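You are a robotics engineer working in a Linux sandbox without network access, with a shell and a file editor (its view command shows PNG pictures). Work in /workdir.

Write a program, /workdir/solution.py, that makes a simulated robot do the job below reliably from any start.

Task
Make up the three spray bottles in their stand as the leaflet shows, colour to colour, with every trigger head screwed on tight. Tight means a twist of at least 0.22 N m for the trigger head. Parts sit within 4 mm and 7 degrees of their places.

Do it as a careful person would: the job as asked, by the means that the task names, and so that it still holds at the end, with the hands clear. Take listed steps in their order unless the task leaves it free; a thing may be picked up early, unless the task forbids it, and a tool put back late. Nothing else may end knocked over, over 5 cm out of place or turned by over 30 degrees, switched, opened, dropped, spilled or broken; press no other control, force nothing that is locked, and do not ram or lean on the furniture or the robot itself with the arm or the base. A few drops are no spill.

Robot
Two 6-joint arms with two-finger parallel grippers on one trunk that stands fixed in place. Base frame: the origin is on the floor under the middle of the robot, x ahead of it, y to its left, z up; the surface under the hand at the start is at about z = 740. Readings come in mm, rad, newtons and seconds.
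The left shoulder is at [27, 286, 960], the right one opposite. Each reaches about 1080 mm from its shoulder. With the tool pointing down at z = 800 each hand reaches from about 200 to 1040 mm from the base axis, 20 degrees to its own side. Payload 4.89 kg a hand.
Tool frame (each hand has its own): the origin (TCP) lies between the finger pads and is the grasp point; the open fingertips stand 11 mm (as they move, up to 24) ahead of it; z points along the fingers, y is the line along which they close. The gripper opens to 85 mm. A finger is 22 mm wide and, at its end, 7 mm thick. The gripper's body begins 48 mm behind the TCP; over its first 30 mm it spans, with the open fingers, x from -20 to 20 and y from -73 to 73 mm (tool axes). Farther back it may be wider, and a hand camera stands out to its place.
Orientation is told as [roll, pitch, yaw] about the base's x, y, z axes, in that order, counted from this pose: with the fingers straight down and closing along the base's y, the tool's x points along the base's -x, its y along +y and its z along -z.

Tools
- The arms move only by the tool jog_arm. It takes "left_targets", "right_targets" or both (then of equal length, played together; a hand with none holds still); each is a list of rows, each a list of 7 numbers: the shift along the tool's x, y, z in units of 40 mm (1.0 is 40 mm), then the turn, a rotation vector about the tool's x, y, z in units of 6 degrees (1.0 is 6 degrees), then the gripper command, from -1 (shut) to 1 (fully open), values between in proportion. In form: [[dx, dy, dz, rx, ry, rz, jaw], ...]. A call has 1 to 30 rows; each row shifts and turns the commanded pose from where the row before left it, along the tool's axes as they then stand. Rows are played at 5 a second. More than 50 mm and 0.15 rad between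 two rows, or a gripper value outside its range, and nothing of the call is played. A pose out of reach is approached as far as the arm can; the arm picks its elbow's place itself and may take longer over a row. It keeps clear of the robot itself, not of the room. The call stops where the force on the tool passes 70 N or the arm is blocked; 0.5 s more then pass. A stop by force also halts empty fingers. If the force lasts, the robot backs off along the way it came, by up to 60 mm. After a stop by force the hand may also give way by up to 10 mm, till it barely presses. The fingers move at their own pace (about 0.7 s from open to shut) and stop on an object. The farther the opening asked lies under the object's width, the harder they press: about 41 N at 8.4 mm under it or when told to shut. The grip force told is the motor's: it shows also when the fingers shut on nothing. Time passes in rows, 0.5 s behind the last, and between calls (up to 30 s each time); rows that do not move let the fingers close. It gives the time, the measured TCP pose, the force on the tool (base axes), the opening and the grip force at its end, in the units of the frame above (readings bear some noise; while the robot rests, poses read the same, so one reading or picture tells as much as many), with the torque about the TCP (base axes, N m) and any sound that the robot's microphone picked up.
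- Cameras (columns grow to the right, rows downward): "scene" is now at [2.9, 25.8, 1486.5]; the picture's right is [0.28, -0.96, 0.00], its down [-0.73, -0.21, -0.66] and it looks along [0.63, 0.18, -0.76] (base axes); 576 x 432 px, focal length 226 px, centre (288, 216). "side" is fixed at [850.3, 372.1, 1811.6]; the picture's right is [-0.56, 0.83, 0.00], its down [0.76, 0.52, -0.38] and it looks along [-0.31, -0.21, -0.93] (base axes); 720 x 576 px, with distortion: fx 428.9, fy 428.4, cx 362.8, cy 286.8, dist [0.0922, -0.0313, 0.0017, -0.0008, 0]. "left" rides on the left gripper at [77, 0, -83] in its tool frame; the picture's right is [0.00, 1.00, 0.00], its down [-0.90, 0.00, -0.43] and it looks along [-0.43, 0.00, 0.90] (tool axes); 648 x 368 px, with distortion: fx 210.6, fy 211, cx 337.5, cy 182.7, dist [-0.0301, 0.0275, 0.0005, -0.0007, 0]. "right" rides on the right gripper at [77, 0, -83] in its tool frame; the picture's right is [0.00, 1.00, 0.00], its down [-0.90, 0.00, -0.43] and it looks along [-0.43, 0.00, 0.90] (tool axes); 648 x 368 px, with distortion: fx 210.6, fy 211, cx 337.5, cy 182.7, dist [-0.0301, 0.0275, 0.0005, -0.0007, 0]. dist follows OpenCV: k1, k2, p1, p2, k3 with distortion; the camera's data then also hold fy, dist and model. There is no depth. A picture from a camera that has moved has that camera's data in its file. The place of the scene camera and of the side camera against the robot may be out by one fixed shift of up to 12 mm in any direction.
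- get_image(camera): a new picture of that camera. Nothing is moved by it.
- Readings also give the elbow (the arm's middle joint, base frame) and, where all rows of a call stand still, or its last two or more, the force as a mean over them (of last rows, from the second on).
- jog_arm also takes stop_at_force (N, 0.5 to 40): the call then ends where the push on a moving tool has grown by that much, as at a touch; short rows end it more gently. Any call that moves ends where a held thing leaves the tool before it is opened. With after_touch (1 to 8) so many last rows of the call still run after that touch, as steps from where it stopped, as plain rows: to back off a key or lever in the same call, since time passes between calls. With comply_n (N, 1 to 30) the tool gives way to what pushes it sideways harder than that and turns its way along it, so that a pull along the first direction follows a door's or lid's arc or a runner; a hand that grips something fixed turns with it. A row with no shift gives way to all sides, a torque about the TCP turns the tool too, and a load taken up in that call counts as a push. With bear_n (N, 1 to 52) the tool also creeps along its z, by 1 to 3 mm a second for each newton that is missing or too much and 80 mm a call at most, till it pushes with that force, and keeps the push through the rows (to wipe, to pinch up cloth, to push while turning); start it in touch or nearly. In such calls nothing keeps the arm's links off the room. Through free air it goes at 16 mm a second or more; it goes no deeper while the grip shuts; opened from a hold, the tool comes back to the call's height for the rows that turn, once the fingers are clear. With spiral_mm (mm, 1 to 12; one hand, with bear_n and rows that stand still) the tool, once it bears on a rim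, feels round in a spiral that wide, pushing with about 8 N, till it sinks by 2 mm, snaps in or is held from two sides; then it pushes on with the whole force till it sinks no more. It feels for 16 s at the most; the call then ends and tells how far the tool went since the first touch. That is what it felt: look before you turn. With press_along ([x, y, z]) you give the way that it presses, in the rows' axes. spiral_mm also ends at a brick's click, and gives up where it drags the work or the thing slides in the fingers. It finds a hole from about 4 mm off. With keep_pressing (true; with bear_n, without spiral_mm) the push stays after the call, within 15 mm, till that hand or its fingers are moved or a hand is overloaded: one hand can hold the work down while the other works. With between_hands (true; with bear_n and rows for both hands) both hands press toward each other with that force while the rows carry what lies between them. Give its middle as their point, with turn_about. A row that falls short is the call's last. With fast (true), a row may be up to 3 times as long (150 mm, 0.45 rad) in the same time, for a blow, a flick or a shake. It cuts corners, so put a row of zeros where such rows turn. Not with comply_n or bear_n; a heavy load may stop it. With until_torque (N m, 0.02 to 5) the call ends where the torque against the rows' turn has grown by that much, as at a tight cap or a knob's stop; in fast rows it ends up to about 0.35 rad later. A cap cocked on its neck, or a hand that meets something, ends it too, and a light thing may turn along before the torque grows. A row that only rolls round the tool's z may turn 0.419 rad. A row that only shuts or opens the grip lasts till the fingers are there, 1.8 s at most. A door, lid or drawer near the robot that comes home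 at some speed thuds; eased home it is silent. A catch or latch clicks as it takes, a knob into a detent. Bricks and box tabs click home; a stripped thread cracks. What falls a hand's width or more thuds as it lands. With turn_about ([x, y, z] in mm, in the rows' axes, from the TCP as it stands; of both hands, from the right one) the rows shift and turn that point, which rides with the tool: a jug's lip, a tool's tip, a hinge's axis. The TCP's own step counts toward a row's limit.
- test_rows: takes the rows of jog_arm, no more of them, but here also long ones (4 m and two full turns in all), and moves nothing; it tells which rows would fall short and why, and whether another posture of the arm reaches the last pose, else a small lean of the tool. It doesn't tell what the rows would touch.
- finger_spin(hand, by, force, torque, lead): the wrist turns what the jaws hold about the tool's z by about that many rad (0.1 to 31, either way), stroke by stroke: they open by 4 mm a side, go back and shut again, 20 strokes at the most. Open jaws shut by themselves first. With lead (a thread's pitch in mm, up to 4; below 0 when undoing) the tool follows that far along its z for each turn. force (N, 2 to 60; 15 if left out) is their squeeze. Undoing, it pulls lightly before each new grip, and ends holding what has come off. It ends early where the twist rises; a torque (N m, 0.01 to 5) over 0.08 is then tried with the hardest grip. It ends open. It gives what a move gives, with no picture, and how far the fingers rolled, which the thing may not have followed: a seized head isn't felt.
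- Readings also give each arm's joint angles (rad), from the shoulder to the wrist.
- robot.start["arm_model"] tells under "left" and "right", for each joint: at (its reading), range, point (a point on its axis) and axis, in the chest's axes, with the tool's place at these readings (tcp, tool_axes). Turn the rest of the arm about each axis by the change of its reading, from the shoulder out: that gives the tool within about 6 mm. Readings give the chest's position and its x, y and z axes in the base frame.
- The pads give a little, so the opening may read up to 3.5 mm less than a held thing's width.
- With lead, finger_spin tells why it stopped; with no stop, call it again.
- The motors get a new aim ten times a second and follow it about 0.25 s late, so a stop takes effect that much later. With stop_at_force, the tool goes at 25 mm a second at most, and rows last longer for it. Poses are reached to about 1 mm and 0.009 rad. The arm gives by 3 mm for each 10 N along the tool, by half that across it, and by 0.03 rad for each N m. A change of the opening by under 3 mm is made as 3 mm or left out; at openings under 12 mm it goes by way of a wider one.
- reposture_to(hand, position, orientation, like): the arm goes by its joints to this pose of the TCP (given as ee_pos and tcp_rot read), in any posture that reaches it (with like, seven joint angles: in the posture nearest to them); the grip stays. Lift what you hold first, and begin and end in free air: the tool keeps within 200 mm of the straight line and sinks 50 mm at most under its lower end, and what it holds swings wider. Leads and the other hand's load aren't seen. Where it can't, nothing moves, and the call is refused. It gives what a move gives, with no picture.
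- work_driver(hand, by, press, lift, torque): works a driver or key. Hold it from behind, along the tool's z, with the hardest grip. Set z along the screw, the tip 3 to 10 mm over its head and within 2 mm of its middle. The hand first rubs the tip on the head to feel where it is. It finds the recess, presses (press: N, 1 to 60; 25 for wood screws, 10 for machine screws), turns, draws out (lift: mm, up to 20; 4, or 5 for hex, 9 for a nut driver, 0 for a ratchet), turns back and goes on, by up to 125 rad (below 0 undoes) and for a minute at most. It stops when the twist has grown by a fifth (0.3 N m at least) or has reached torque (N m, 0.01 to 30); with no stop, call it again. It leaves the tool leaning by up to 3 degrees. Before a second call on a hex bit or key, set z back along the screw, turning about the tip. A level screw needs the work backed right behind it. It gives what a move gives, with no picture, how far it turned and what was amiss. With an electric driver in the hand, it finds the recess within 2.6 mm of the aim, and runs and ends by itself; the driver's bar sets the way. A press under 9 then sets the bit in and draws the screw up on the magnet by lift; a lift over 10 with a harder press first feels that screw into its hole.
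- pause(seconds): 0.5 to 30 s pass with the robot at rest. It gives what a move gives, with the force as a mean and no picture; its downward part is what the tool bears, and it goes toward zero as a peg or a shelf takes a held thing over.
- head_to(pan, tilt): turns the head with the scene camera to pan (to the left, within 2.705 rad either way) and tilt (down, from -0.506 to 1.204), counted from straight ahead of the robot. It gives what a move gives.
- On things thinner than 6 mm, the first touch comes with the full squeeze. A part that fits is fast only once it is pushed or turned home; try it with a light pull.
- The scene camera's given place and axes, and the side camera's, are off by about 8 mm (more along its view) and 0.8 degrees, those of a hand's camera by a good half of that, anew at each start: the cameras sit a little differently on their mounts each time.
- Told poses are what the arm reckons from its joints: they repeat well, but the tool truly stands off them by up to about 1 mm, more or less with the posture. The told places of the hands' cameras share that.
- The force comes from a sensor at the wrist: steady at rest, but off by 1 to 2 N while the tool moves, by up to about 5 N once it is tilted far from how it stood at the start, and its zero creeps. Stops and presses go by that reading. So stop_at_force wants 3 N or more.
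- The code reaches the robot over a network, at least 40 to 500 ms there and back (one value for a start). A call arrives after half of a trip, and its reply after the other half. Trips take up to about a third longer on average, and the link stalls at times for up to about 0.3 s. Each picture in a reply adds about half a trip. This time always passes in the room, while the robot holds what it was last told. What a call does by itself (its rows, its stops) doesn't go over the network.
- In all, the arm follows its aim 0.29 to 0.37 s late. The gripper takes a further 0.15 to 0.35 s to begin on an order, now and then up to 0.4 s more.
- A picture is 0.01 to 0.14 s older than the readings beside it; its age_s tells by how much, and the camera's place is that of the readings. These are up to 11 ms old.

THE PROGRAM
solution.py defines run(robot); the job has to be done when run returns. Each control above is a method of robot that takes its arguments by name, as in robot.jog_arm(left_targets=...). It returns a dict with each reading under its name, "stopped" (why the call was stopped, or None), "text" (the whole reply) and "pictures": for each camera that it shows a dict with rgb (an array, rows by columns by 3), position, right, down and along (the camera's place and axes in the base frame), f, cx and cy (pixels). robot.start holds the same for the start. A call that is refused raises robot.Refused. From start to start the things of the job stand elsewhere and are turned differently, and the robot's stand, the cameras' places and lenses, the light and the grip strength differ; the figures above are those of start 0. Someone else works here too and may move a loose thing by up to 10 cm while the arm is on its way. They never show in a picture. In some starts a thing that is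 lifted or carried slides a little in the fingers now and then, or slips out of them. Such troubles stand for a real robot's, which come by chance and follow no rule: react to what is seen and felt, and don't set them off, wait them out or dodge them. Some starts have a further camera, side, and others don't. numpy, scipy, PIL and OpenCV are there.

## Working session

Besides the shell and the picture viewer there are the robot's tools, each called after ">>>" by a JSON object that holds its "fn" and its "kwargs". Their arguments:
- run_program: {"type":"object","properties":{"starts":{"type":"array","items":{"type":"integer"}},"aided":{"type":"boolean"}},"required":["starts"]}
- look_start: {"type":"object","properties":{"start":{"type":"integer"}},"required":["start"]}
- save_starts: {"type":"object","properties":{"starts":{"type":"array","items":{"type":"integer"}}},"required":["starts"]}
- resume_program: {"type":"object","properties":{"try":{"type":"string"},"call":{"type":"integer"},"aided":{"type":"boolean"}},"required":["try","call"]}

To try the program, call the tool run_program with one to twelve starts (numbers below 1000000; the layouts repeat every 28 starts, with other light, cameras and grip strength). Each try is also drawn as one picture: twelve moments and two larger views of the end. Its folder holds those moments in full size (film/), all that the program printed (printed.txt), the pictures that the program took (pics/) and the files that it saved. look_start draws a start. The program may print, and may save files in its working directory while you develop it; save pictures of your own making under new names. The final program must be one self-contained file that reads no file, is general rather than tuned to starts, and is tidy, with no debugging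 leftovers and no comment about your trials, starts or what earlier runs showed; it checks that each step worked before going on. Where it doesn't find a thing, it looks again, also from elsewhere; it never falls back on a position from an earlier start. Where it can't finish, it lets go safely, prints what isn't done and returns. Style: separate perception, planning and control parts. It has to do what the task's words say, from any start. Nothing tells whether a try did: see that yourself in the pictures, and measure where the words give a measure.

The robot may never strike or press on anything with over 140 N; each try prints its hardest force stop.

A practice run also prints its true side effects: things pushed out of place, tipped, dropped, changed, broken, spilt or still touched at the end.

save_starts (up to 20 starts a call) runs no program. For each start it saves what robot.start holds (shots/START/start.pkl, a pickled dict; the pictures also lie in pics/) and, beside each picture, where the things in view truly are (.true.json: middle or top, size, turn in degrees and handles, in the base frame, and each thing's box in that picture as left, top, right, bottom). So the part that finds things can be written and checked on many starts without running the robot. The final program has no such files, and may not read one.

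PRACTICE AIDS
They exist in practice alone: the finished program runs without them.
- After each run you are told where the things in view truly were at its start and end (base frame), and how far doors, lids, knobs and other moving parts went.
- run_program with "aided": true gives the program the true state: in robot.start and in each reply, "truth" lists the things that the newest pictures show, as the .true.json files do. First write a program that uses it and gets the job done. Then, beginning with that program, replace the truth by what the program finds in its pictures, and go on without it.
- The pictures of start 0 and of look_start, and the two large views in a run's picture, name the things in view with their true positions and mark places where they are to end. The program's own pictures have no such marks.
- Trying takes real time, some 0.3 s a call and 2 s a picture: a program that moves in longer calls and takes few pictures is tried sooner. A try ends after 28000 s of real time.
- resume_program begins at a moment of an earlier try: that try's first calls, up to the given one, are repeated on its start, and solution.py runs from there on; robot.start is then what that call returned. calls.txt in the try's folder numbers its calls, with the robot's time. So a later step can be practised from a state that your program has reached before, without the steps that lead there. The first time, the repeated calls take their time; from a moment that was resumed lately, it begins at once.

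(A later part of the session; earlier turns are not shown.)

>>> {"fn": "resume_program", "kwargs": {"try": "024_start54", "call": 520, "aided": true}}

```text
start 54: the program ran to its end; ended at 1385 s after 188 calls; force stops 0; side effects: none; picture: runs/027_start54/film.png
truly, at the start (base frame, mm): bottle stand middle [415.0, 70.0, 763.0], turned -110.0 degrees; washroom refill bottle middle [435.0, 405.0, 834.0], turned -90.0 degrees; warning collar middle [240.0, 319.0, 745.0], turned -63.0 degrees; dip tube middle [314.0, -319.0, 835.0], turned -96.0 degrees; glass refill bottle middle [758.0, 318.0, 826.0], turned 8.0 degrees; warning collar middle [665.0, 318.0, 745.0], turned -140.0 degrees; dip tube middle [408.0, -328.0, 835.0], turned -96.0 degrees; counter refill bottle middle [391.0, 280.0, 834.0], turned -171.0 degrees; warning collar middle [256.0, 456.0, 745.0], turned 157.0 degrees; dip tube middle [503.0, -337.0, 835.0], turned -96.0 degrees; trigger head middle [517.0, -198.0, 765.0], turned 84.0 degrees; trigger head middle [242.0, -217.0, 759.0], turned -176.0 degrees; trigger head middle [390.0, -248.0, 782.0], turned -166.0 degrees; cistern block box middle [560.0, -435.0, 781.0], turned -86.0 degrees; yellow display tray left front ear middle [511.0, -589.0, 741.0], turned to 0.0 degrees (shut 90.0, open 0.0); spray leaflet middle [736.0, 43.0, 873.0], turned -87.0 degrees
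truly, at the end (base frame, mm): bottle stand middle [415.0, 70.0, 763.0], turned -110.0 degrees; washroom refill bottle middle [453.0, 178.0, 839.0], turned -110.0 degrees; warning collar middle [415.0, 68.0, 899.0], turned -118.0 degrees; dip tube middle [314.0, -319.0, 835.0], turned -96.0 degrees; glass refill bottle middle [415.0, 69.0, 839.0], turned -110.0 degrees; warning collar middle [377.0, -38.0, 899.0], turned 176.0 degrees; dip tube middle [408.0, -328.0, 835.0], turned -96.0 degrees; counter refill bottle middle [376.0, -38.0, 839.0], turned 70.0 degrees; warning collar middle [552.0, 171.0, 746.0], turned 154.0 degrees; dip tube middle [503.0, -337.0, 835.0], turned -96.0 degrees; trigger head middle [517.0, -198.0, 765.0], turned 84.0 degrees; trigger head middle [242.0, -217.0, 759.0], turned -176.0 degrees; trigger head middle [390.0, -248.0, 782.0], turned -166.0 degrees; bathroom cleaner ticket middle [486.0, 768.0, 771.0], turned -90.0 degrees; bleach ticket middle [486.0, 672.0, 771.0], turned -90.0 degrees; small bathroom cleaner bottle middle [616.0, 778.0, 829.0], turned 96.0 degrees
truly, parts that move: yellow display tray left front ear turns from 90 (shut) to 0 (open) degrees: 0 at the start, 0 to 0 on the way, 0 at the end; yellow display tray front wall turns from 90 (shut) to 0 (open) degrees: 0 at the start, 0 to 0 on the way, 0 at the end
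578 collar: it isn't between the fingers; trying again
592 collar: it has been moved; trying again
606 collar: it has been moved; trying again
620 collar: it has been moved; trying again
635 collar: it has been moved; trying again
649 collar: it has been moved; trying again
663 collar: it has been moved; trying again
678 collar: it has been moved; trying again
692 collar: it has been moved; trying again
706 collar: it has been moved; trying again
706 Giving up: the collars could not all be fitted
708 Not done: red head, blue head, green head, collar, tube, tube, tube
calls 708 robot s 1385 real s 514
```

```bash
cd /workdir/dev; sed -n 118,360p p3_perception.py
```

```text
        """Whether these pixels lie in the picture and clear of the gripper."""
        columns, rows = np.moveaxis(np.round(np.clip(pixels, -1, self.camera.size)).astype(int), -1, 0)
        return self.framed[rows + 1, columns + 1]

    @functools.lru_cache(24)
    def likeness(self, colour):
        """How much each pixel is of this colour, or on an edge, from 0 to 1."""
        if colour == "edge":
            smooth = np.log(cv2.GaussianBlur(self.rgb, (0, 0), 0.8) + 0.05)
            steep = np.hypot(cv2.Sobel(smooth, -1, 1, 0), cv2.Sobel(smooth, -1, 0, 1)).max(2) > 0.3
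            return cv2.dilate(steep.astype(np.float32), np.ones((3, 3)))
        red, green, blue = cv2.split(np.log(cv2.GaussianBlur(self.rgb, (0, 0), 0.6) + 0.05))
        top, bottom = np.maximum(np.maximum(red, green), blue), np.minimum(np.minimum(red, green), blue)
        measure, low, high = {
            "red": (red - np.maximum(green, blue) - np.abs(green - blue), 0.15, 0.55),
            "green": (green - (red + blue) / 2 - np.maximum(np.abs(red - blue) - 0.5, 0), 0.21, 0.43),
            "blue": (np.minimum(blue - (red + green) / 2, 2.5 * (blue - green)), 0.3, 0.65),
            "yellow": (np.minimum(np.minimum(red, green) - blue, 1.6 - 2 * np.abs(red - green - 0.15)), 0.4, 0.9),
            "white": (bottom - np.maximum(top - bottom - 0.1, 0), -1.1, 0.3),
            "black": (-top, 0.7, 1.5)}[colour]
        return np.clip((measure - low) / (high - low), 0, 1)

    @functools.lru_cache(20)
    def weighted(self, colour):
        """A colour's likeness times a weight, and that weight; steep sights count the most."""
        rays = self.camera.rays(np.indices(self.camera.size).reshape(2, -1).T) @ self.pose[:3, :3].T
        weight = 255 * np.clip(-unit(rays)[:, 2], 0, 1).reshape(self.camera.size).T ** 2 * self.clear
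        return np.dstack([self.likeness(colour) * weight, weight]).round().astype(np.uint8)

    def flattened(self, colour, plane, size):
        """The weighted likeness laid on a plane, which is given as a 4 x 3 matrix from cells to space."""
        flags = cv2.INTER_LINEAR | cv2.WARP_INVERSE_MAP
        return cv2.warpPerspective(self.weighted(colour), self.matrix @ plane, size, flags=flags) / np.float32(255)


def sample(image, pixels):
    """The image at these places between its pixels; they come as rows by columns by 2."""
    return cv2.remap(image, pixels.astype(np.float32), None, cv2.INTER_LINEAR, borderMode=cv2.BORDER_REPLICATE)


def contour(shape, pose, view, spacing=2.0):
    """The borders of a thing's colours in a view: points in space, pixels, outward normals, colours."""
    corners = apply(pose, shape.vertices)
    pixels, depths = view.project(corners)
    low, high = pixels.min(0) - 2, pixels.max(0) + 2
    if depths.min() < 15 or (high < 0).any() or (low > view.camera.size).any():
        return None
    zoom = min(4.0, 400 / (high - low).max())
    canvas = np.zeros(((high - low) * zoom + 2).astype(int)[::-1], np.uint8)
    codes = np.unique(shape.colours, return_inverse=True)[1] + 1
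    sides = []
    for piece in np.argsort(-np.linalg.norm(apply(pose, shape.middles) - view.eye, axis=1)):
        if shape.colours[piece]:
            first, last = shape.starts[piece:piece + 2]
            hull = cv2.convexHull(pixels[first:last].astype(np.float32), returnPoints=False)[:, 0] + first
            cv2.fillConvexPoly(canvas, ((pixels[hull] - low) * zoom * 16).astype(np.int32), int(codes[piece]), shift=4)
            sides.append(np.stack([hull, np.roll(hull, -1), np.full(len(hull), piece)], 1))
    start, end, pieces = np.vstack(sides).T
    runs = pixels[end] - pixels[start]
    lengths = np.cumsum(np.linalg.norm(runs, axis=1))
    stations = np.interp(np.arange(0.5, lengths[-1], spacing), np.r_[0, lengths], np.arange(len(lengths) + 1))
    side, share = stations.astype(int), stations[:, None] % 1
    points = corners[start[side]] * (1 - share) + corners[end[side]] * share
    spots, normals = view.project(points)[0], unit(runs[side, ::-1] * (1, -1))

    def painted(offset):
        columns, rows = np.round((spots + offset * normals - low) * zoom).astype(int).T
        return canvas[rows, columns] == codes[pieces[side]]

    colours = shape.colours[pieces[side]]
    seen = painted(-0.8) & ~painted(0.8) & ~painted(1.6) & view.shows(spots) & (colours != "hidden")
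    return (points[seen], spots[seen], normals[seen], colours[seen]) if seen.sum() > 7 else None


def find_edges(view, spots, normals, colours, reach):
    """For each contour point, how far along its normal the fitting edge lies, and how well it fits."""
    steps = np.arange(-2 * reach - 4, 2 * reach + 5) / 2
    lines = spots[:, None] + steps[None, :, None] * normals[:, None]
    rgb = sample(view.rgb, lines)
    change = np.linalg.norm(rgb[:, 5:-1] - rgb[:, 1:-5], axis=2)
    before, peak, after = change[:, :-2], change[:, 1:-1], change[:, 2:]
    match = np.zeros_like(peak)
    for colour in set(colours):
        likeness = sample(view.likeness(colour), lines[colours == colour])
        inner, outer = np.maximum(likeness[:, :-8], likeness[:, 2:-6]), likeness[:, 8:]
        if colour == "white":
            match[colours == colour] = np.clip(4 * inner - 1, 0, 1) * np.where(inner > outer, 0.7, 0.45)
        else:
            match[colours == colour] = np.clip(2 * (inner - outer), 0, 1)
    quality = match * np.clip(peak / 0.15, 0, 1) * (peak >= before) * (peak > after)
    best = (quality * np.exp(-0.5 * (steps[4:-4] / reach) ** 2) * peak ** 0.25).argmax(1)
    rows = np.arange(len(best))
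    before, peak, after = before[rows, best], peak[rows, best], after[rows, best]
    offsets = steps[4:-4][best] + 0.25 * np.clip((after - before) / np.maximum(2 * peak - before - after, 1e-6), -1, 1)
    return offsets, quality[rows, best] * view.shows(spots + offsets[:, None] * normals)


FREE = (30, 30, 30, 20, 20, 20)


def fit(shape, guess, views, play=FREE, reaches=(6, 4, 3, 2, 2, 2), axes=np.eye(3), pivot=None):
    """Moves a shape till its contours lie on the edges in the views. Gives the pose and how well it fits.

    The play tells how far it may shift along the axes (mm) and turn about them (degrees).
    """
    pose, moved = guess, np.zeros(6)
    centre = apply(guess, shape.middle) if pivot is None else np.array(pivot, float)
    stiffness = 1 / np.array(play, float) ** 2
    for reach in reaches:
        normal, pull, marks = np.diag(stiffness), -stiffness * moved, []
        for view in views:
            seen = contour(shape, pose, view, spacing=max(2.0, reach * 0.7))
            if seen is None:
                continue
            points, spots, normals, colours = seen
            offsets, quality = find_edges(view, spots, normals, colours, reach)
            slopes = normals @ view.matrix[:2, :3] - np.outer((normals * spots).sum(1), view.matrix[2, :3])
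            slopes /= view.project(points)[1][:, None]
            rates = np.c_[slopes @ axes, np.cross(points - centre, slopes) @ axes * DEG]
            weights = quality / (1 + (offsets / (reach * 0.45)) ** 2) * min(1.0, 50 / len(spots)) * 4 / reach ** 2
            normal, pull = normal + (rates.T * weights) @ rates, pull + (rates.T * weights) @ offsets
            marks.append((np.mean(quality * np.exp(-0.5 * (offsets / 0.8) ** 2)), len(spots)))
        if not marks:
            return guess, 0.0
        step = np.linalg.solve(normal, pull) * (1.3 if reach > 2 else 1.0)
        pose = shift(*(centre + axes @ step[:3])) @ turn(*(axes @ step[3:])) @ shift(*-centre) @ pose
        centre, moved = centre + axes @ step[:3], moved + step
    marks, counts = np.array(marks).T
    return pose, np.average(marks, weights=counts * (marks + 0.2))


def nearest_views(views, point, count):
    """The views that show this point best."""
    def remoteness(view):
        pixel, depth = view.project(np.asarray(point))
        return np.linalg.norm(view.eye - point) ** 2 / max(depth, 1) + 1e4 * (depth < 20 or not view.shows(pixel))
    return sorted(views, key=remoteness)[:count]


class Volume:
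    """A lattice over a part of the table: for each point, how much the views show one colour there."""

    STEP, LAYER = 3.0, 6.0

    def __init__(self, views, low, high):
        self.views, self.low = views, np.array(low, float)
        self.size = tuple(((np.array(high) - low) / self.STEP).astype(int))
        self.layer = functools.lru_cache(40)(self.slice)

    def slice(self, colour, level):
        plane = np.array([[self.STEP, 0, self.low[0]], [0, self.STEP, self.low[1]], [0, 0, TABLE + level * self.LAYER], [0, 0, 1]])
        total = sum(view.flattened(colour, plane, self.size) for view in self.views)
        return total[..., 0] / (total[..., 1] + 0.05)

    def mean(self, colour, points):
        """The mean over a set of points, for each place on the table that the set can be shifted to."""
        total = np.zeros(self.size[::-1], np.float32)
        for x, y, level in np.round((points - TABLE * UP) / (self.STEP, self.STEP, self.LAYER)).astype(int):
            (width, height), layer = self.size, self.layer(colour, level)
            total[max(-y, 0):height - max(y, 0), max(-x, 0):width - max(x, 0)] += \
                layer[max(y, 0):height - max(-y, 0), max(x, 0):width - max(-x, 0)]
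        return total / len(points)

    def search(self, part, count=6):
        """Poses of a part, the likeliest first: its colour shows within it, and not round it."""
        inside, around = part.template()
        found = []
        for rest in part.rests():
            shell = apply(rest, around)
            scores = self.mean(part.colour, apply(rest, inside)) - self.mean(part.colour, shell[shell[:, 2] > TABLE - 3])
            rows, columns = np.nonzero((scores == cv2.dilate(scores, np.ones((11, 11)))) & (scores > 0.4 * scores.max()))
            for index in np.argsort(-scores[rows, columns])[:count]:
                place = self.low + self.STEP * np.array([columns[index], rows[index]])
                found.append((scores[rows[index], columns[index]], shift(*place) @ rest))
        return [pose for _, pose in sorted(found, key=lambda entry: -entry[0])]


def resting(shape, tilt, yaws, height=4.0):
    """Poses of a thing that rests over the origin with this tilt, at each of the yaws."""
    middle = apply(tilt, shape.middle)
    rest = shift(-middle[0], -middle[1], TABLE + height - apply(tilt, shape.vertices)[:, 2].min()) @ tilt
    return [turn(z=yaw) @ rest for yaw in yaws]


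def stereo(first, second):
    """Points on the edges that two neighbouring views share, and for each the vector by which it may be off."""
    lens, size = first.camera.lens, first.camera.size
    span = np.linalg.norm(second.eye - first.eye)
    across = (second.eye - first.eye) / span
    down = unit(np.cross(first.pose[:3, 2], across))
    axes = np.column_stack([across, down, np.cross(across, down)])
    corners = first.camera.rays(block((0, size[0]), (0, size[1]), (0,))[:, :2]) @ first.pose[:3, :3].T @ axes
    corners = np.clip(corners[:, :2] / np.maximum(corners[:, 2:], 0.1), -1.5, 1.5) * lens[0, 0]
    low, high = corners.min(0) - (100, 0), corners.max(0)
    flat = np.array([[lens[0, 0], 0, -low[0]], [0, lens[0, 0], -low[1]], [0, 0, 1]])
    left, right = (cv2.warpPerspective(
        np.dstack([cv2.GaussianBlur(view.rgb, (0, 0), 0.7) * 160, view.clear]).astype(np.float32),
        lens @ view.pose[:3, :3].T @ axes @ np.linalg.inv(flat), tuple((high - low).astype(int)),
        flags=cv2.INTER_LINEAR | cv2.WARP_INVERSE_MAP) for view in (first, second))
    matcher = cv2.StereoSGBM_create(4, 96, 5, P1=600, P2=3000, disp12MaxDiff=1, preFilterCap=31, uniquenessRatio=12,
                                    speckleWindowSize=40, speckleRange=1)
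    offsets = matcher.compute(*(np.clip(image[..., :3], 0, 255).astype(np.uint8) for image in (left, right))) / 16
    slopes = cv2.Sobel(left[..., :3], -1, 1, 0) / 8
    steepness = np.abs(slopes).max(2)
    strongest = cv2.dilate(np.maximum(steepness, np.abs(cv2.Sobel(left[..., :3], -1, 0, 1)).max(2) / 8), np.ones((15, 15)))
    ridge = (steepness >= cv2.dilate(steepness, np.ones((1, 3)))) & (steepness > np.maximum(3, 0.33 * strongest))
    rows, columns = np.nonzero(ridge & (offsets > 6))
    patches = np.c_[columns, rows][:, None] + block(range(-2, 3), range(-1, 2), (0,))[:, :2]
    patches, offsets = patches[:30000], offsets[rows, columns][:30000]
    seen, slopes = sample(left, patches), sample(slopes, patches)
    energy = (slopes ** 2).sum((1, 2))
    for _ in range(3):
        other = sample(right, patches - offsets[:, None, None] * (1, 0))
        differences = (other - seen)[..., :3]
        differences -= differences.mean(1, keepdims=True)
        offsets = offsets + np.clip((differences * slopes).sum((1, 2)) / energy * 1.3, -0.5, 0.5)
    doubt = np.sqrt((differences ** 2).sum((1, 2)) / energy)
    good = (doubt < 0.5) & (np.minimum(seen, other)[..., 3].min(1) > 0.99)
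    depths = lens[0, 0] * span / offsets[good]
    rays = np.c_[patches[good].mean(1), np.ones(good.sum())] @ np.linalg.inv(flat).T @ axes.T
    return first.eye + rays * depths[:, None], rays * (depths / offsets[good] * (0.15 + doubt[good]))[:, None]


def relief(triplets):
    """Points on what stands on the table, each seen by two pairs of views or more, with their error vectors."""
    clouds = []
    for first, second in (pair for triplet in triplets for pair in itertools.combinations(triplet, 2)):
        points, errors = stereo(first, second)
        doubts, heights = np.linalg.norm(errors, axis=1), points[:, 2] - TABLE
        kept = (heights > 2 + 1.3 * doubts) & (heights < 300) & (doubts < 16) & (points[:, 0] > TABLE_EDGE)
        clouds.append(np.c_[points, errors][kept])
    found = np.vstack(clouds)
    support = sum(cKDTree(cloud[:, :3]).query(found[:, :3], k=[2], distance_upper_bound=5)[0][:, 0] < 5 for cloud in clouds)
    return thinned(found[support > 1], 2.5)


def read_marks(pose, views):
    """The stand's pose with the marked side as its front, the colours from left to right, and how sure that is."""
    readings = []
    for front in (pose, pose @ turn(z=180)):
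        scores = np.zeros((3, 3))
        for pocket, x in enumerate(POCKETS):
            mark = apply(front, block(x + np.arange(-18, 19, 6), (-28,), (23, 26, 29)))
```

```bash
cd /workdir/dev; cat p4_planning.py
```

```text
# ======================================================================================
# Planning
# ======================================================================================

class Kinematics:
    """Closed-form kinematics of one arm, elbow up and with the wrist as at the start."""

    def __init__(self, model, chest):
        joints = [0, 1, 3, 4, 5, 6]
        points = np.array(model["point"])[joints] + chest
        axes = np.array(model["axis"])[joints]
        normal = axes[1]
        self.base = points[0]
        self.limits = np.array(model["range"])[joints] + [0.06, -0.06]
        self.limits[2, 0] = 0.22
        self.limits[4] = 0.3, np.pi - 0.3
        self.upper, self.fore = (np.linalg.norm(np.cross(points[i + 1] - points[i], normal)) for i in (1, 2))
        self.wrist = np.linalg.norm(np.cross(points[4] - points[5], axes[5]))
        self.hand = abs((points[4] - chest - model["tcp"]) @ axes[5])
        self.offset = (points[4] - self.base) @ normal

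    def solve(self, poses):
        """Joint angles for tool poses, and how far (rad) they stay inside their limits."""
        along, across = poses[..., :3, 2], poses[..., :3, 1]
        centre = poses[..., :3, 3] - self.hand * along - self.base
        reach = np.sqrt(np.maximum(centre[..., 0] ** 2 + centre[..., 1] ** 2 - self.offset ** 2, 1.0))
        pan = np.arctan2(centre[..., 1], centre[..., 0]) - np.arctan2(self.offset, reach)
        out, normal = self.plane(pan)
        link = unit(np.cross(along, normal))
        link_out, link_up = (link * out).sum(-1), link[..., 2]
        far, high = reach - self.wrist * link_out, centre[..., 2] - self.wrist * link_up
        cosine = (far ** 2 + high ** 2 - self.upper ** 2 - self.fore ** 2) / (2 * self.upper * self.fore)
        elbow = np.arccos(np.clip(cosine, -1, 1))
        lift = np.arctan2(far, high) - np.arctan2(self.fore * np.sin(elbow), self.upper + self.fore * cosine)
        bend = lift + elbow - np.arctan2(-link_up, link_out)
        swing = np.arccos(np.clip((normal * along).sum(-1), -1, 1))
        level = np.cross(link, along)
        roll = np.arctan2((across * link).sum(-1), (across * level).sum(-1))
        joints = np.stack([pan, lift, elbow, bend, swing, roll], -1)
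        slack = np.minimum(joints - self.limits[:, 0], self.limits[:, 1] - joints).min(-1)
        return joints, np.where(reach > 1.0, slack, -1.0)

    @staticmethod
    def plane(pan):
        zero = np.zeros_like(pan)
        return np.stack([np.cos(pan), np.sin(pan), zero], -1), np.stack([-np.sin(pan), np.cos(pan), zero], -1)

    def forward(self, joints):
        """Tool poses for joint angles, and the elbow and wrist points on the way there."""
        pan, lift, elbow, bend, swing, roll = np.moveaxis(joints, -1, 0)
        out, normal = self.plane(pan)

        def ray(angle):
            return np.sin(angle)[..., None] * out + np.cos(angle)[..., None] * UP

        knee = self.base + self.upper * ray(lift)
        first = knee + self.fore * ray(lift + elbow)
        second = first + self.offset * normal
        link = ray(lift + elbow - bend + np.pi / 2)
        third = second + self.wrist * link
        along = np.cos(swing)[..., None] * normal + np.sin(swing)[..., None] * np.cross(normal, link)
        across = np.cos(roll)[..., None] * np.cross(link, along) + np.sin(roll)[..., None] * link
        poses = np.zeros(pan.shape + (4, 4))
        poses[..., :3, :] = np.stack([np.cross(across, along), across, along, third + self.hand * along], -1)
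        poses[..., 3, 3] = 1
        return poses, np.stack([knee, first, second, third], -2)

    def chain(self, pose):
        """The corners of the arm, from the shoulder to the tool, when the tool has this pose."""
        elbow, first, second, third = self.forward(self.solve(pose)[0])[1]
        aside = second - first
        return [self.base, self.base + aside, elbow + aside, elbow, first, second, third, pose[:3, 3]]


@functools.cache
def hand_spheres(opening):
    """Spheres that cover the hand, in the tool's frame: x, y, z, radius, and the room that each should have."""
    half, tip = opening / 2, fingertip(opening)
    finger = [(x, half + 3.5, tip - back, 3.7, 7) for x in (-7.5, 0, 7.5) for back in (3.6, 12, 24)]
    finger += [(x, half + 8.5, tip - back, 5.5, 7) for x in (-2.5, 2.5) for back in (9, 19, 30)]
    finger += [(-9, half + 10, tip - 45, 11, 10), (9, half + 10, tip - 45, 11, 10), (0, half + 22, tip - 48, 13, 10),
               (0, half / 2 + 40, tip / 2 - 66, 16, 12), (0, 54, -86, 19, 15), (0, 12, -90, 30, 15)]
    body = [(0, 0, z, 44, 20) for z in (-120, -155, -190, -225)]
    body += [(84, 0, -97, 30, 20), (50, 0, -110, 22, 20)] + [(-42, y, z, 16, 12) for y in (-8, 8) for z in (-92, -110)]
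    return np.vstack([finger, np.array(finger) * (1, -1, 1, 1, 1), body])


def segment_distances(points, start, end):
    run = end - start
    share = np.clip(((points - start) * run).sum(-1, keepdims=True) / (run ** 2).sum(-1, keepdims=True), 0, 1)
    return np.linalg.norm(points - start - share * run, axis=-1)


class Grip:
    """A way to pinch a part across the z axis of a frame in it, with the tool's poses in the part's frame that do it.

    The tool leans from that axis toward each azimuth, with the pads' lowest corner at the frame's origin.
    For each pose, a spin turns a round part about its axis such that the tool leans toward +x.
    """

    def __init__(self, frame, width, opening, squeeze, azimuths, leans, cost=0.0, deepest=-9, seating=True):
        self.width, self.opening, self.squeeze, self.seating = width, opening, squeeze, seating
        poses = []
        for azimuth, lean in itertools.product(azimuths, leans):
            side = -1 if lean < 0 else 1
            corner = max(np.interp(abs(lean), (0, 15, 30, 45, 60, 90), (11, 5, 3, 0, -3, -9)), deepest)
            poses.append(frame @ turn(z=azimuth) @ shift(side * corner)
                         @ turn(y=180 + lean) @ shift(side * 11, 0, -fingertip(width)))
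        self.poses = np.array(poses)
        aside = np.where(np.cross(self.poses[:, :3, 1], UP)[:, None] @ self.poses[:, :3, 2:3] > 1e-6, -1, 1)[:, 0] * self.poses[:, :3, 1]
        self.spins = np.array([turn(z=np.arctan2(x, y) / DEG) for x, y, _ in aside])
        self.leans = np.round([180 - tilt_of(pose) for pose in poses])
        self.costs = cost + np.abs(np.tile(leans, len(azimuths))) / 40


ALL_ROUND = range(0, 360, 15)
STEEP = (0, 15, -15, 30, -30)
FLAT = (45, -45, 60, -60, 75, -75)
SIDEWAYS = (62, -62, 73, -73, 85, -85, 103, -103)
GRIPS = {
    "bottle": [Grip(shift(z=143), 26.5, 48, 12, ALL_ROUND, STEEP + FLAT),
               Grip(shift(z=143), 26.5, 36, 12, ALL_ROUND, STEEP + FLAT, cost=2),
               *[Grip(frame, width, width + 19, width - 6, azimuths, FLAT[2:], cost=6)
                 for frame in (shift(z=75), shift(z=35) @ turn(x=180)) for width, azimuths in ((43, (0, 180)), (65, (90, 270)))]],
    "collar": [Grip(shift(z=-2.8), 43, 58, 33, ALL_ROUND, STEEP + (60,)),
               Grip(shift(z=-2.8), 43, 51, 33, ALL_ROUND, STEEP + (60,), cost=2),
               Grip(shift(z=2.8) @ turn(x=180), 43, 55, 33, ALL_ROUND, STEEP + FLAT + (67, -67), cost=1)],
    "tube": [Grip(shift(z=163.8), 10, 20, 4, ALL_ROUND, STEEP),
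             Grip(shift(z=163), 10, 20, 4, ALL_ROUND, FLAT[:4], cost=3, deepest=1),
             Grip(shift(z=163), 10, 20, 4, ALL_ROUND, (75, -75, 88, -88), cost=1.5, deepest=-5),
             *[Grip(shift(z=z), 6, 18, 2, ALL_ROUND, (75, -75, 88, -88), cost, -4.5, seating=False) for z, cost in ((118, 4), (80, 5))]],
    "head": [Grip(shift(z=34.5), 28, 50, 14, (90, 270), STEEP),
             Grip(shift(z=34.5), 28, 39, 14, (90, 270), STEEP, cost=2),
             Grip(shift(z=2.5), 34, 45, 24, (0, 180), SIDEWAYS),
             Grip(shift(z=2.5), 34, 41, 24, (0, 180), SIDEWAYS, cost=2),
             Grip(shift(z=2.5), 34, 42, 24, (-15, 15, 165, 195), SIDEWAYS, cost=2),
             *[Grip(shift(-side * 8, 7, 33.3) @ turn(y=side * 90), 67, 80, 57, (90, 270), STEEP, cost=4, seating=False)
               for side in (1, -1)]]}
SEATING_LEAN = {"bottle": 30, "collar": 105, "tube": 90, "head": 105}
LIFTS = {"bottle": 35, "collar": 30, "tube": 55, "head": 40}
HOVERS = {"bottle": 47, "collar": 44, "tube": 172, "head": 40}
STAND_OFF = 80
TIPPING = turn(y=-66)
PARKING = {"left": tool_pose((380, 760, 1150)), "right": tool_pose((380, -700, 1150))}
TRIPLET = np.array([shift(), shift(0, 35, 0), shift(30, 17, 14)])


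@dataclasses.dataclass
class Move:
    """How an arm takes a part and where it puts it: on its seat, or on the table if the seat is None."""
    arm: object
    part: Part
    grip: Grip
    grasp: np.ndarray
    lift: np.ndarray
    target: np.ndarray
    seat: Part
    cost: float
    origin: np.ndarray = None

    @property
    def spheres(self):
        """Spheres that cover the hand and the part in it."""
        points = apply(inverse(self.grasp), self.part.shape.skin(12))
        return np.vstack([hand_spheres(self.grip.width), np.c_[points, np.zeros(len(points)), np.full(len(points), 12)]])

    def masked(self, views):
        """Views from the holding hand, leaving out what the part covers."""
        return [view.without(self.part.shape, view.tool @ inverse(self.grasp)) for view in views]

    @property
    def hover(self):
        return (HOVERS if self.seat else LIFTS)[self.part.kind]


class Space:
    """The free space over the table. Whatever isn't a part is taken to be solid down to the table.

    While one arm moves, the other one is taken to be parked, unless it holds something.
    """

    def __init__(self, scene):
        self.scene, self.clutter, self.columns = scene, None, None

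    def obstacles(self, without):
        scene = self.scene
        if scene.clutter is not self.clutter:
            self.clutter = scene.clutter
            tops = self.clutter[np.argsort(-self.clutter[:, 2]), :3]
            tops = tops[np.unique(np.round(tops[:, :2] / 3), axis=0, return_index=True)[1]]
            columns = np.vstack([tops[tops[:, 2] - depth > TABLE] - depth * UP for depth in range(0, 300, 7)])
            self.columns = cKDTree(columns[scene.apart(columns, 5)], balanced_tree=False)
        skins = [apply(part.pose, part.shape.skin(4)) for part in scene.parts if part is not without and part.pose is not None]
        return [self.columns, cKDTree(np.vstack(skins), balanced_tree=False)]

    @staticmethod
    def distances(obstacles, points, farthest):
        return np.minimum.reduce([tree.query(points, distance_upper_bound=farthest)[0] for tree in obstacles])

    def room(self, obstacles, arm, joints, spheres):
        """For each posture and each sphere of hand, load and wrist: its room (mm), and what it should have."""
        poses, links = arm.kinematics.forward(joints)
        elbow, first, second, third = np.moveaxis(links, 1, 0)
        wrist = np.stack([third, second, first, (first + second) / 2, 0.8 * first + 0.2 * elbow, 0.6 * first + 0.4 * elbow], 1)
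        centres = np.concatenate([np.einsum("nij,kj->nki", poses[:, :3, :3], spheres[:, :3]) + poses[:, None, :3, 3], wrist], 1)
        radii, wanted = np.r_[spheres[:, 3], 65, 65, 65, 55, 55, 55], np.r_[spheres[:, 4], [25] * 6]
        room = np.empty(centres.shape[:2])
        for small, farthest in (radii < 20, 52), (radii >= 20, 100):
            room[:, small] = self.distances(obstacles, centres[:, small], farthest) - radii[small]
        over_table = centres[..., 2] - TABLE - radii
        room = np.minimum(room, np.where(radii > 15, over_table, 5 * (over_table - 1)))
        base, aside = arm.kinematics.base, second - first
        other = arm.other.kinematics.chain(arm.other.pose if arm.other.gripping else PARKING[arm.other.side])
        hand = np.flatnonzero((spheres[:, 3] > 15) & (spheres[:, 2] > -160))
        bulky = np.flatnonzero(radii[:len(spheres) + 2] > 15)
        capsules = [(elbow, first, 44, hand), (base + aside, elbow + aside, 58, bulky), (base, base + aside, 66, bulky),
                    (base, base * (1, 1, 0), 85, bulky), (UP, 1500 * UP, 110, bulky)]
        capsules += [(start, end, 80, np.flatnonzero(radii > 12)) for start, end in zip(other, other[1:])]
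        for start, end, radius, which in capsules:
            reach = segment_distances(centres[:, which], start[..., None, :], end[..., None, :])
            room[:, which] = np.minimum(room[:, which], reach - radius - np.minimum(radii[which], 50))
        return np.minimum(room, 30), wanted


class Planner:
    """Chooses grasps, places, viewpoints and routes that keep clear of what the scene holds."""

    def __init__(self, scene, arms):
        self.scene, self.arms, self.space = scene, arms, Space(scene)
        self.shunned = []

    def shun(self, pose):
        """Makes poses like one that didn't work out dearer."""
        self.shunned.append(pose)

    @staticmethod
    def above_table(poses, spheres):
        """A quick test of whether the hand stays out of the table in these poses."""
        return (poses[..., 2, :3] @ spheres[:, :3].T - spheres[:, 3]).min(-1) + poses[..., 2, 3] > TABLE - 2

    def price(self, obstacles, arm, stations, spheres):
        """What it costs to pass each list of tool poses: nothing with room to spare, infinity if it can't be done."""
        joints, slack = arm.kinematics.solve(stations)
        slack = np.where(np.ptp(joints[..., 5], axis=1) < 2, slack.min(1), -1)
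        costs = np.full(len(stations), np.inf)
        able = np.flatnonzero((slack > 0) & self.above_table(stations, spheres).all(1))
        room = np.full((len(able), 1), np.inf)
        for station in range(stations.shape[1]):
            if len(able):
                here, wanted = self.space.room(obstacles, arm, joints[able, station], spheres)
                able, room = able[here.min(1) > -2], np.minimum(room, here)[here.min(1) > -2]
        if len(able):
            crowding = (np.maximum(1 - room / wanted, 0) ** 2).sum(1) + 8 * np.maximum(1 - room.min(1) / 2, 0) ** 2
            costs[able] = crowding + 3 * np.maximum(1 - slack[able] / 0.3, 0) ** 2
        for pose in self.shunned:
            near = np.linalg.norm(stations[..., :3, 3] - pose[:3, 3], axis=-1) < 25
            costs += 6 * (near & ((stations[..., :3, :3] * pose[:3, :3]).sum((-1, -2)) > 2.85)).any(1)
        return costs

    def price_handling(self, obstacles, arm, grip, tools, rises):
        """The cost of the open hand's way to each of these tool poses, and of the shut hand's way up."""
        ways = np.array([shift(z=-back) for back in (0, 10, 25, 50, STAND_OFF)])
        costs = self.price(obstacles, arm, tools[:, None] @ ways, hand_spheres(grip.opening))
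        able = np.isfinite(costs)
        steps = np.vstack([np.linspace(a, b, 3) for a, b in zip([np.zeros(3), *rises], rises)])
        raised = np.array([shift(*step) for step in steps]) @ tools[able, None]
        costs[able] += self.price(obstacles, arm, raised, hand_spheres(grip.width)) / 2
        return costs

    def way_out(self, obstacles, part, pose):
        """The shifts that bring a part clear: straight up, or first along its axis from under something."""
        rise, along = LIFTS[part.kind] * UP, pose[:3, 2] * (1, 1, 0)
        ways = [[rise]] + [[6 * UP, 6 * UP + far * along, rise + far * along] for far in (-50, 50, -100, 100)]
        skin = apply(pose, part.shape.skin(6))
        skin = skin[skin[:, 2] > pose[2, 3] + 45] if part.kind == "tube" and tilt_of(pose) < 20 else skin

        def crowding(way):
            steps = np.vstack([np.linspace(a, b, 5)[1:] for a, b in zip([np.zeros(3), *way], way)])
            return (self.space.distances(obstacles, skin + steps[:, None], 4) < 3).sum() + 25 * len(way)

        return np.array(min(ways, key=crowding))

    def moves(self, part, pose, targets, seat):
        """Ways to bring a part from this pose to each of the targets, the cheapest first."""
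        obstacles = self.space.obstacles(part)
        lift, hover = self.way_out(obstacles, part, pose), (HOVERS if seat else LIFTS)[part.kind]
        steepest = 0 if part.seat else SEATING_LEAN[part.kind] if seat else 180
        best = {}
        for arm, grip in itertools.product(self.arms, GRIPS[part.kind]):
            usable = np.flatnonzero(grip.leans <= steepest)
            if not len(usable) or (seat and not grip.seating):
                continue
            picks = grip.costs[usable] + self.price_handling(obstacles, arm, grip, pose @ grip.poses[usable], lift)
            order = np.argsort(picks)
            pairs = [(index, target) for index in order[np.isfinite(picks[order])] for target in range(len(targets))]
            if not pairs or picks.min() > 3 + min((move.cost for move in best.values()), default=np.inf):
                continue
            index, target = np.array(pairs).T
            goals = targets[target] @ grip.spins[usable[index]] if part.round else targets[target]
            tools = goals @ grip.poses[usable[index]]
            joints, slack = arm.kinematics.solve(tools)
            travel = np.abs(joints - arm.kinematics.solve(pose @ grip.poses[usable[index]])[0]).sum(1) / 8
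            realigning = 0.04 * target * (part.kind == "head" and seat is not None)
            possible = (slack > 0) & (tools[:, 2, 2] < 0.3) & self.above_table(tools, hand_spheres(grip.opening))
            hopeful = np.where(possible, picks[index] + travel + realigning, np.inf)
            tried = np.argsort(hopeful)[:min(np.isfinite(hopeful).sum(), 600)]
            if len(tried):
                costs = hopeful[tried] + self.price_handling(obstacles, arm, grip, tools[tried], [hover * UP])
                for cost, k in zip(costs, tried):
                    place = tuple(apply(goals[k], part.shape.middle).round(-1))
                    if cost < (best[place].cost if place in best else np.inf):
                        best[place] = Move(arm, part, grip, grip.poses[usable[index[k]]], lift, goals[k], seat, cost)
        return sorted(best.values(), key=lambda move: move.cost)

    def places(self, part, pose, tilt):
        """Poses on bare spots of the table in which a part has room, with this tilt."""
        rests = np.array(resting(part.shape, tilt, range(0, 360, 20), height=15 * (tilt is TIPPING)))
        obstacles = self.space.obstacles(part)
        spots = self.scene.spots[self.scene.spots[:, 2] > (42 if part.kind == "bottle" else 32)]
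        room = self.space.distances(obstacles, np.c_[spots[:, :2], np.full(len(spots), TABLE + 40)], 130)
        merit = np.minimum(room, 130) + np.minimum(spots[:, 2], 60) - np.linalg.norm(spots[:, :2] - pose[:2, 3], axis=1) / 6
        chosen = []
        for spot in spots[np.argsort(-merit), :2]:
            if len(chosen) < 14 and all(np.linalg.norm(spot - other) > 60 for other in chosen):
                chosen.append(spot)
        poses = np.array([shift(*spot) @ rest for spot in chosen for rest in rests]).reshape(-1, 4, 4)
        skin = part.shape.skin(12)
        return poses[[self.space.distances(obstacles, apply(place, skin), 15).min() > 14 for place in poses]]

    def next_move(self, part, pose, seat, targets, stops=2):
        """The first move on a part's way to its seat.

        If need be, it is first pulled into the open, and stood up; a collar that lies upside down is set on its rim,
        so far over that it drops the right way up.
        """
        upright = tilt_of(pose) < 30
        options = self.moves(part, pose, targets, seat)[:1] if upright or part.kind != "bottle" else []
        stood_up = TIPPING if part.kind == "collar" and tilt_of(pose) > 120 else turn()
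        as_it_lies = turn(y=-tilt_of(pose)) if part.round else shift(*-pose[:3, 3]) @ pose
        for left, tilt in enumerate([stood_up, as_it_lies][:min(stops, 1 if upright else 2)]):
            stable = part.kind != "tube" or tilt_of(tilt) > 75
            if stable and not part.seat and not any(option.cost < 12 for option in options):
                for move in self.moves(part, pose, self.places(part, pose, tilt), None)[:6]:
                    onward = self.next_move(part, move.target, seat, targets, left)
                    if onward:
                        options.append(dataclasses.replace(move, cost=move.cost + onward.cost + 2))
                        break
        return min(options, key=lambda move: move.cost, default=None)

    def viewpoint(self, point, distance, arms, spheres, subject, toward):
        """An arm and three tool poses from which its camera has a free sight of a point, from near one of some directions."""
        toward = unit(np.reshape(toward, (-1, 3)))
        pitches = (-30, -15, 0, 15, 30) if toward[0, 2] > 0.6 else (-60, -45, -30, -15, 45, 60)
        sight = np.array([-0.30, 0, 0.954])
        poses = np.array([tool_pose(point, yaw, pitch, roll) @ shift(*-((77, 0, -83) + sight * distance * scale))
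                          for yaw in range(0, 360, 30) for pitch in pitches for roll in (-25, 0, 25)
                          for scale in (1, 1.4)])
        lines = np.einsum("nij,j->ni", poses[:, :3, :3], -sight)
        rays = point + lines[:, None] * np.arange(40, distance, 12)[:, None]
        hidden = np.maximum(1 - self.space.distances(self.space.obstacles(subject), rays, 25).min(1) / 25, 0)
        costs = 10 * hidden ** 2 + 8 * (1 - (lines @ toward.T).max(1)) + np.tile((0, 3), len(poses) // 2)
        obstacles, options = self.space.obstacles(None), []
        for arm in arms:
            travel = np.abs(arm.kinematics.solve(poses)[0] - arm.kinematics.solve(arm.pose)[0]).sum(1) / 6
            total = costs + travel + self.price(obstacles, arm, poses[:, None] @ TRIPLET, spheres + (0, 0, 0, 0, 20))
            options.append((total.min(), arm, poses[total.argmin()] @ TRIPLET))
        cost, arm, triplet = min(options, key=lambda option: option[0])
        return (arm, triplet) if np.isfinite(cost) else None

    @staticmethod
    def twist_room(arm, sense):
        """How many degrees the upright hand can still turn; a sense of -1 is clockwise from above."""
        roll = arm.kinematics.solve(arm.pose)[0][5]
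        direction = np.sign(wrap(arm.kinematics.solve(arm.pose @ turn(z=-sense))[0][5] - roll, 2 * np.pi))
        return (arm.kinematics.limits[5, 1] - direction * roll) / DEG

    def peek(self, move, hover):
        """A tool pose near the hovering one from which the camera sees past the held part."""
        poses = np.array([shift(z=rise) @ hover @ shift(x, y) for x, y in ((-30, 50), (-30, -50), (0, 40), (0, -40), (0, 0))
                          for rise in (25, 0)])
        costs = self.price(self.space.obstacles(move.part), move.arm, poses[:, None], move.spheres)
        return poses[np.argmin(costs + np.arange(len(poses)) // 4)]

    def route(self, arm, start, goal, spheres, carried=None):
        """Tool poses that lead to a goal; None if there is no room. If need be, they leave or arrive along the tool's z."""
        obstacles = self.space.obstacles(carried)
        for leave, arrive in (0, 0), (0, 90), (90, 0), (90, 90), (160, 160):
            ends = np.array([start, start @ shift(z=-leave), goal @ shift(z=-arrive), goal])
            if not leave + arrive or arm.kinematics.solve(ends[1:3])[1].min() > 0:
                poses = self.arch(obstacles, arm, ends, spheres)
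                if poses is not None:
                    return self.in_rows(poses)
        return None

    def arch(self, obstacles, arm, ends, spheres):
        """Tool poses through four given ones, with the joints turning evenly: up from the second, down to the third."""
        kinematics, best = arm.kinematics, (np.inf, None)
        fixed = kinematics.solve(ends)[0]
        for height in ends[1:3, 2, 3].min() + np.array([0, 40, 80, 120, 170, 220, 280, 340, 400]):
            keys = [*fixed[:2], *(self.raised(kinematics, end, height) for end in ends[1:3]), *fixed[2:]]
            joints = np.vstack([np.linspace(a, b, int((np.abs(b - a) / (1, 1, 1, 2, 2, 4)).max() / 0.012) + 2)
                                for a, b in zip(keys, keys[1:])])
            poses = kinematics.forward(joints)[0]
            room = self.space.room(obstacles, arm, joints, spheres)[0]
            way = np.r_[0, np.cumsum(np.linalg.norm(np.diff(poses[:, :3, 3], axis=0), axis=1))][:, None]
            wanted = np.minimum(np.minimum(room[0] + 0.2 * way, room[-1] + 0.2 * (way[-1] - way)), 29)
            lack = np.linalg.norm(np.maximum(wanted - room, 0).max(0) * np.where(room.min(0) < 10, 3, 1))
            if lack < 0.9 * best[0] and (room > np.minimum(wanted, 4) - 2.5).all():
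                best = lack, poses
            if best[0] < 6:
                break
        return best[1]

    @staticmethod
    def raised(kinematics, pose, height):
        """The joint angles that hold the tool at this height over a pose, drawn in if that is out of reach."""
        inward, rise = unit((kinematics.base - pose[:3, 3]) * (1, 1, 0)), max(height - pose[2, 3], 0)
        poses = np.array([shift(*(share * rise * UP + pull * inward)) @ pose
                          for share in (1, 0.5) for pull in range(0, 2 * int(rise) + 1, 20)] + [pose])
        joints, slack = kinematics.solve(poses)
        alike = np.abs(joints - joints[-1]).max(1) < 2
        return joints[np.argmax(np.r_[(slack > 0)[:-1], True] & alike)]

    @staticmethod
    def in_rows(poses):
        """Fewer poses along the same path, about one row's length apart."""
        steps = [max(np.divide(gap(a, b), (40, 7))) for a, b in zip(poses, poses[1:])]
        lengths = np.r_[0, np.cumsum(steps)]
        stations = np.interp(np.linspace(0, lengths[-1], int(lengths[-1]) + 2)[1:], lengths, np.arange(len(poses)))
        return [blend(poses[int(k)], poses[min(int(k) + 1, len(poses) - 1)], k % 1) for k in stations]
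```

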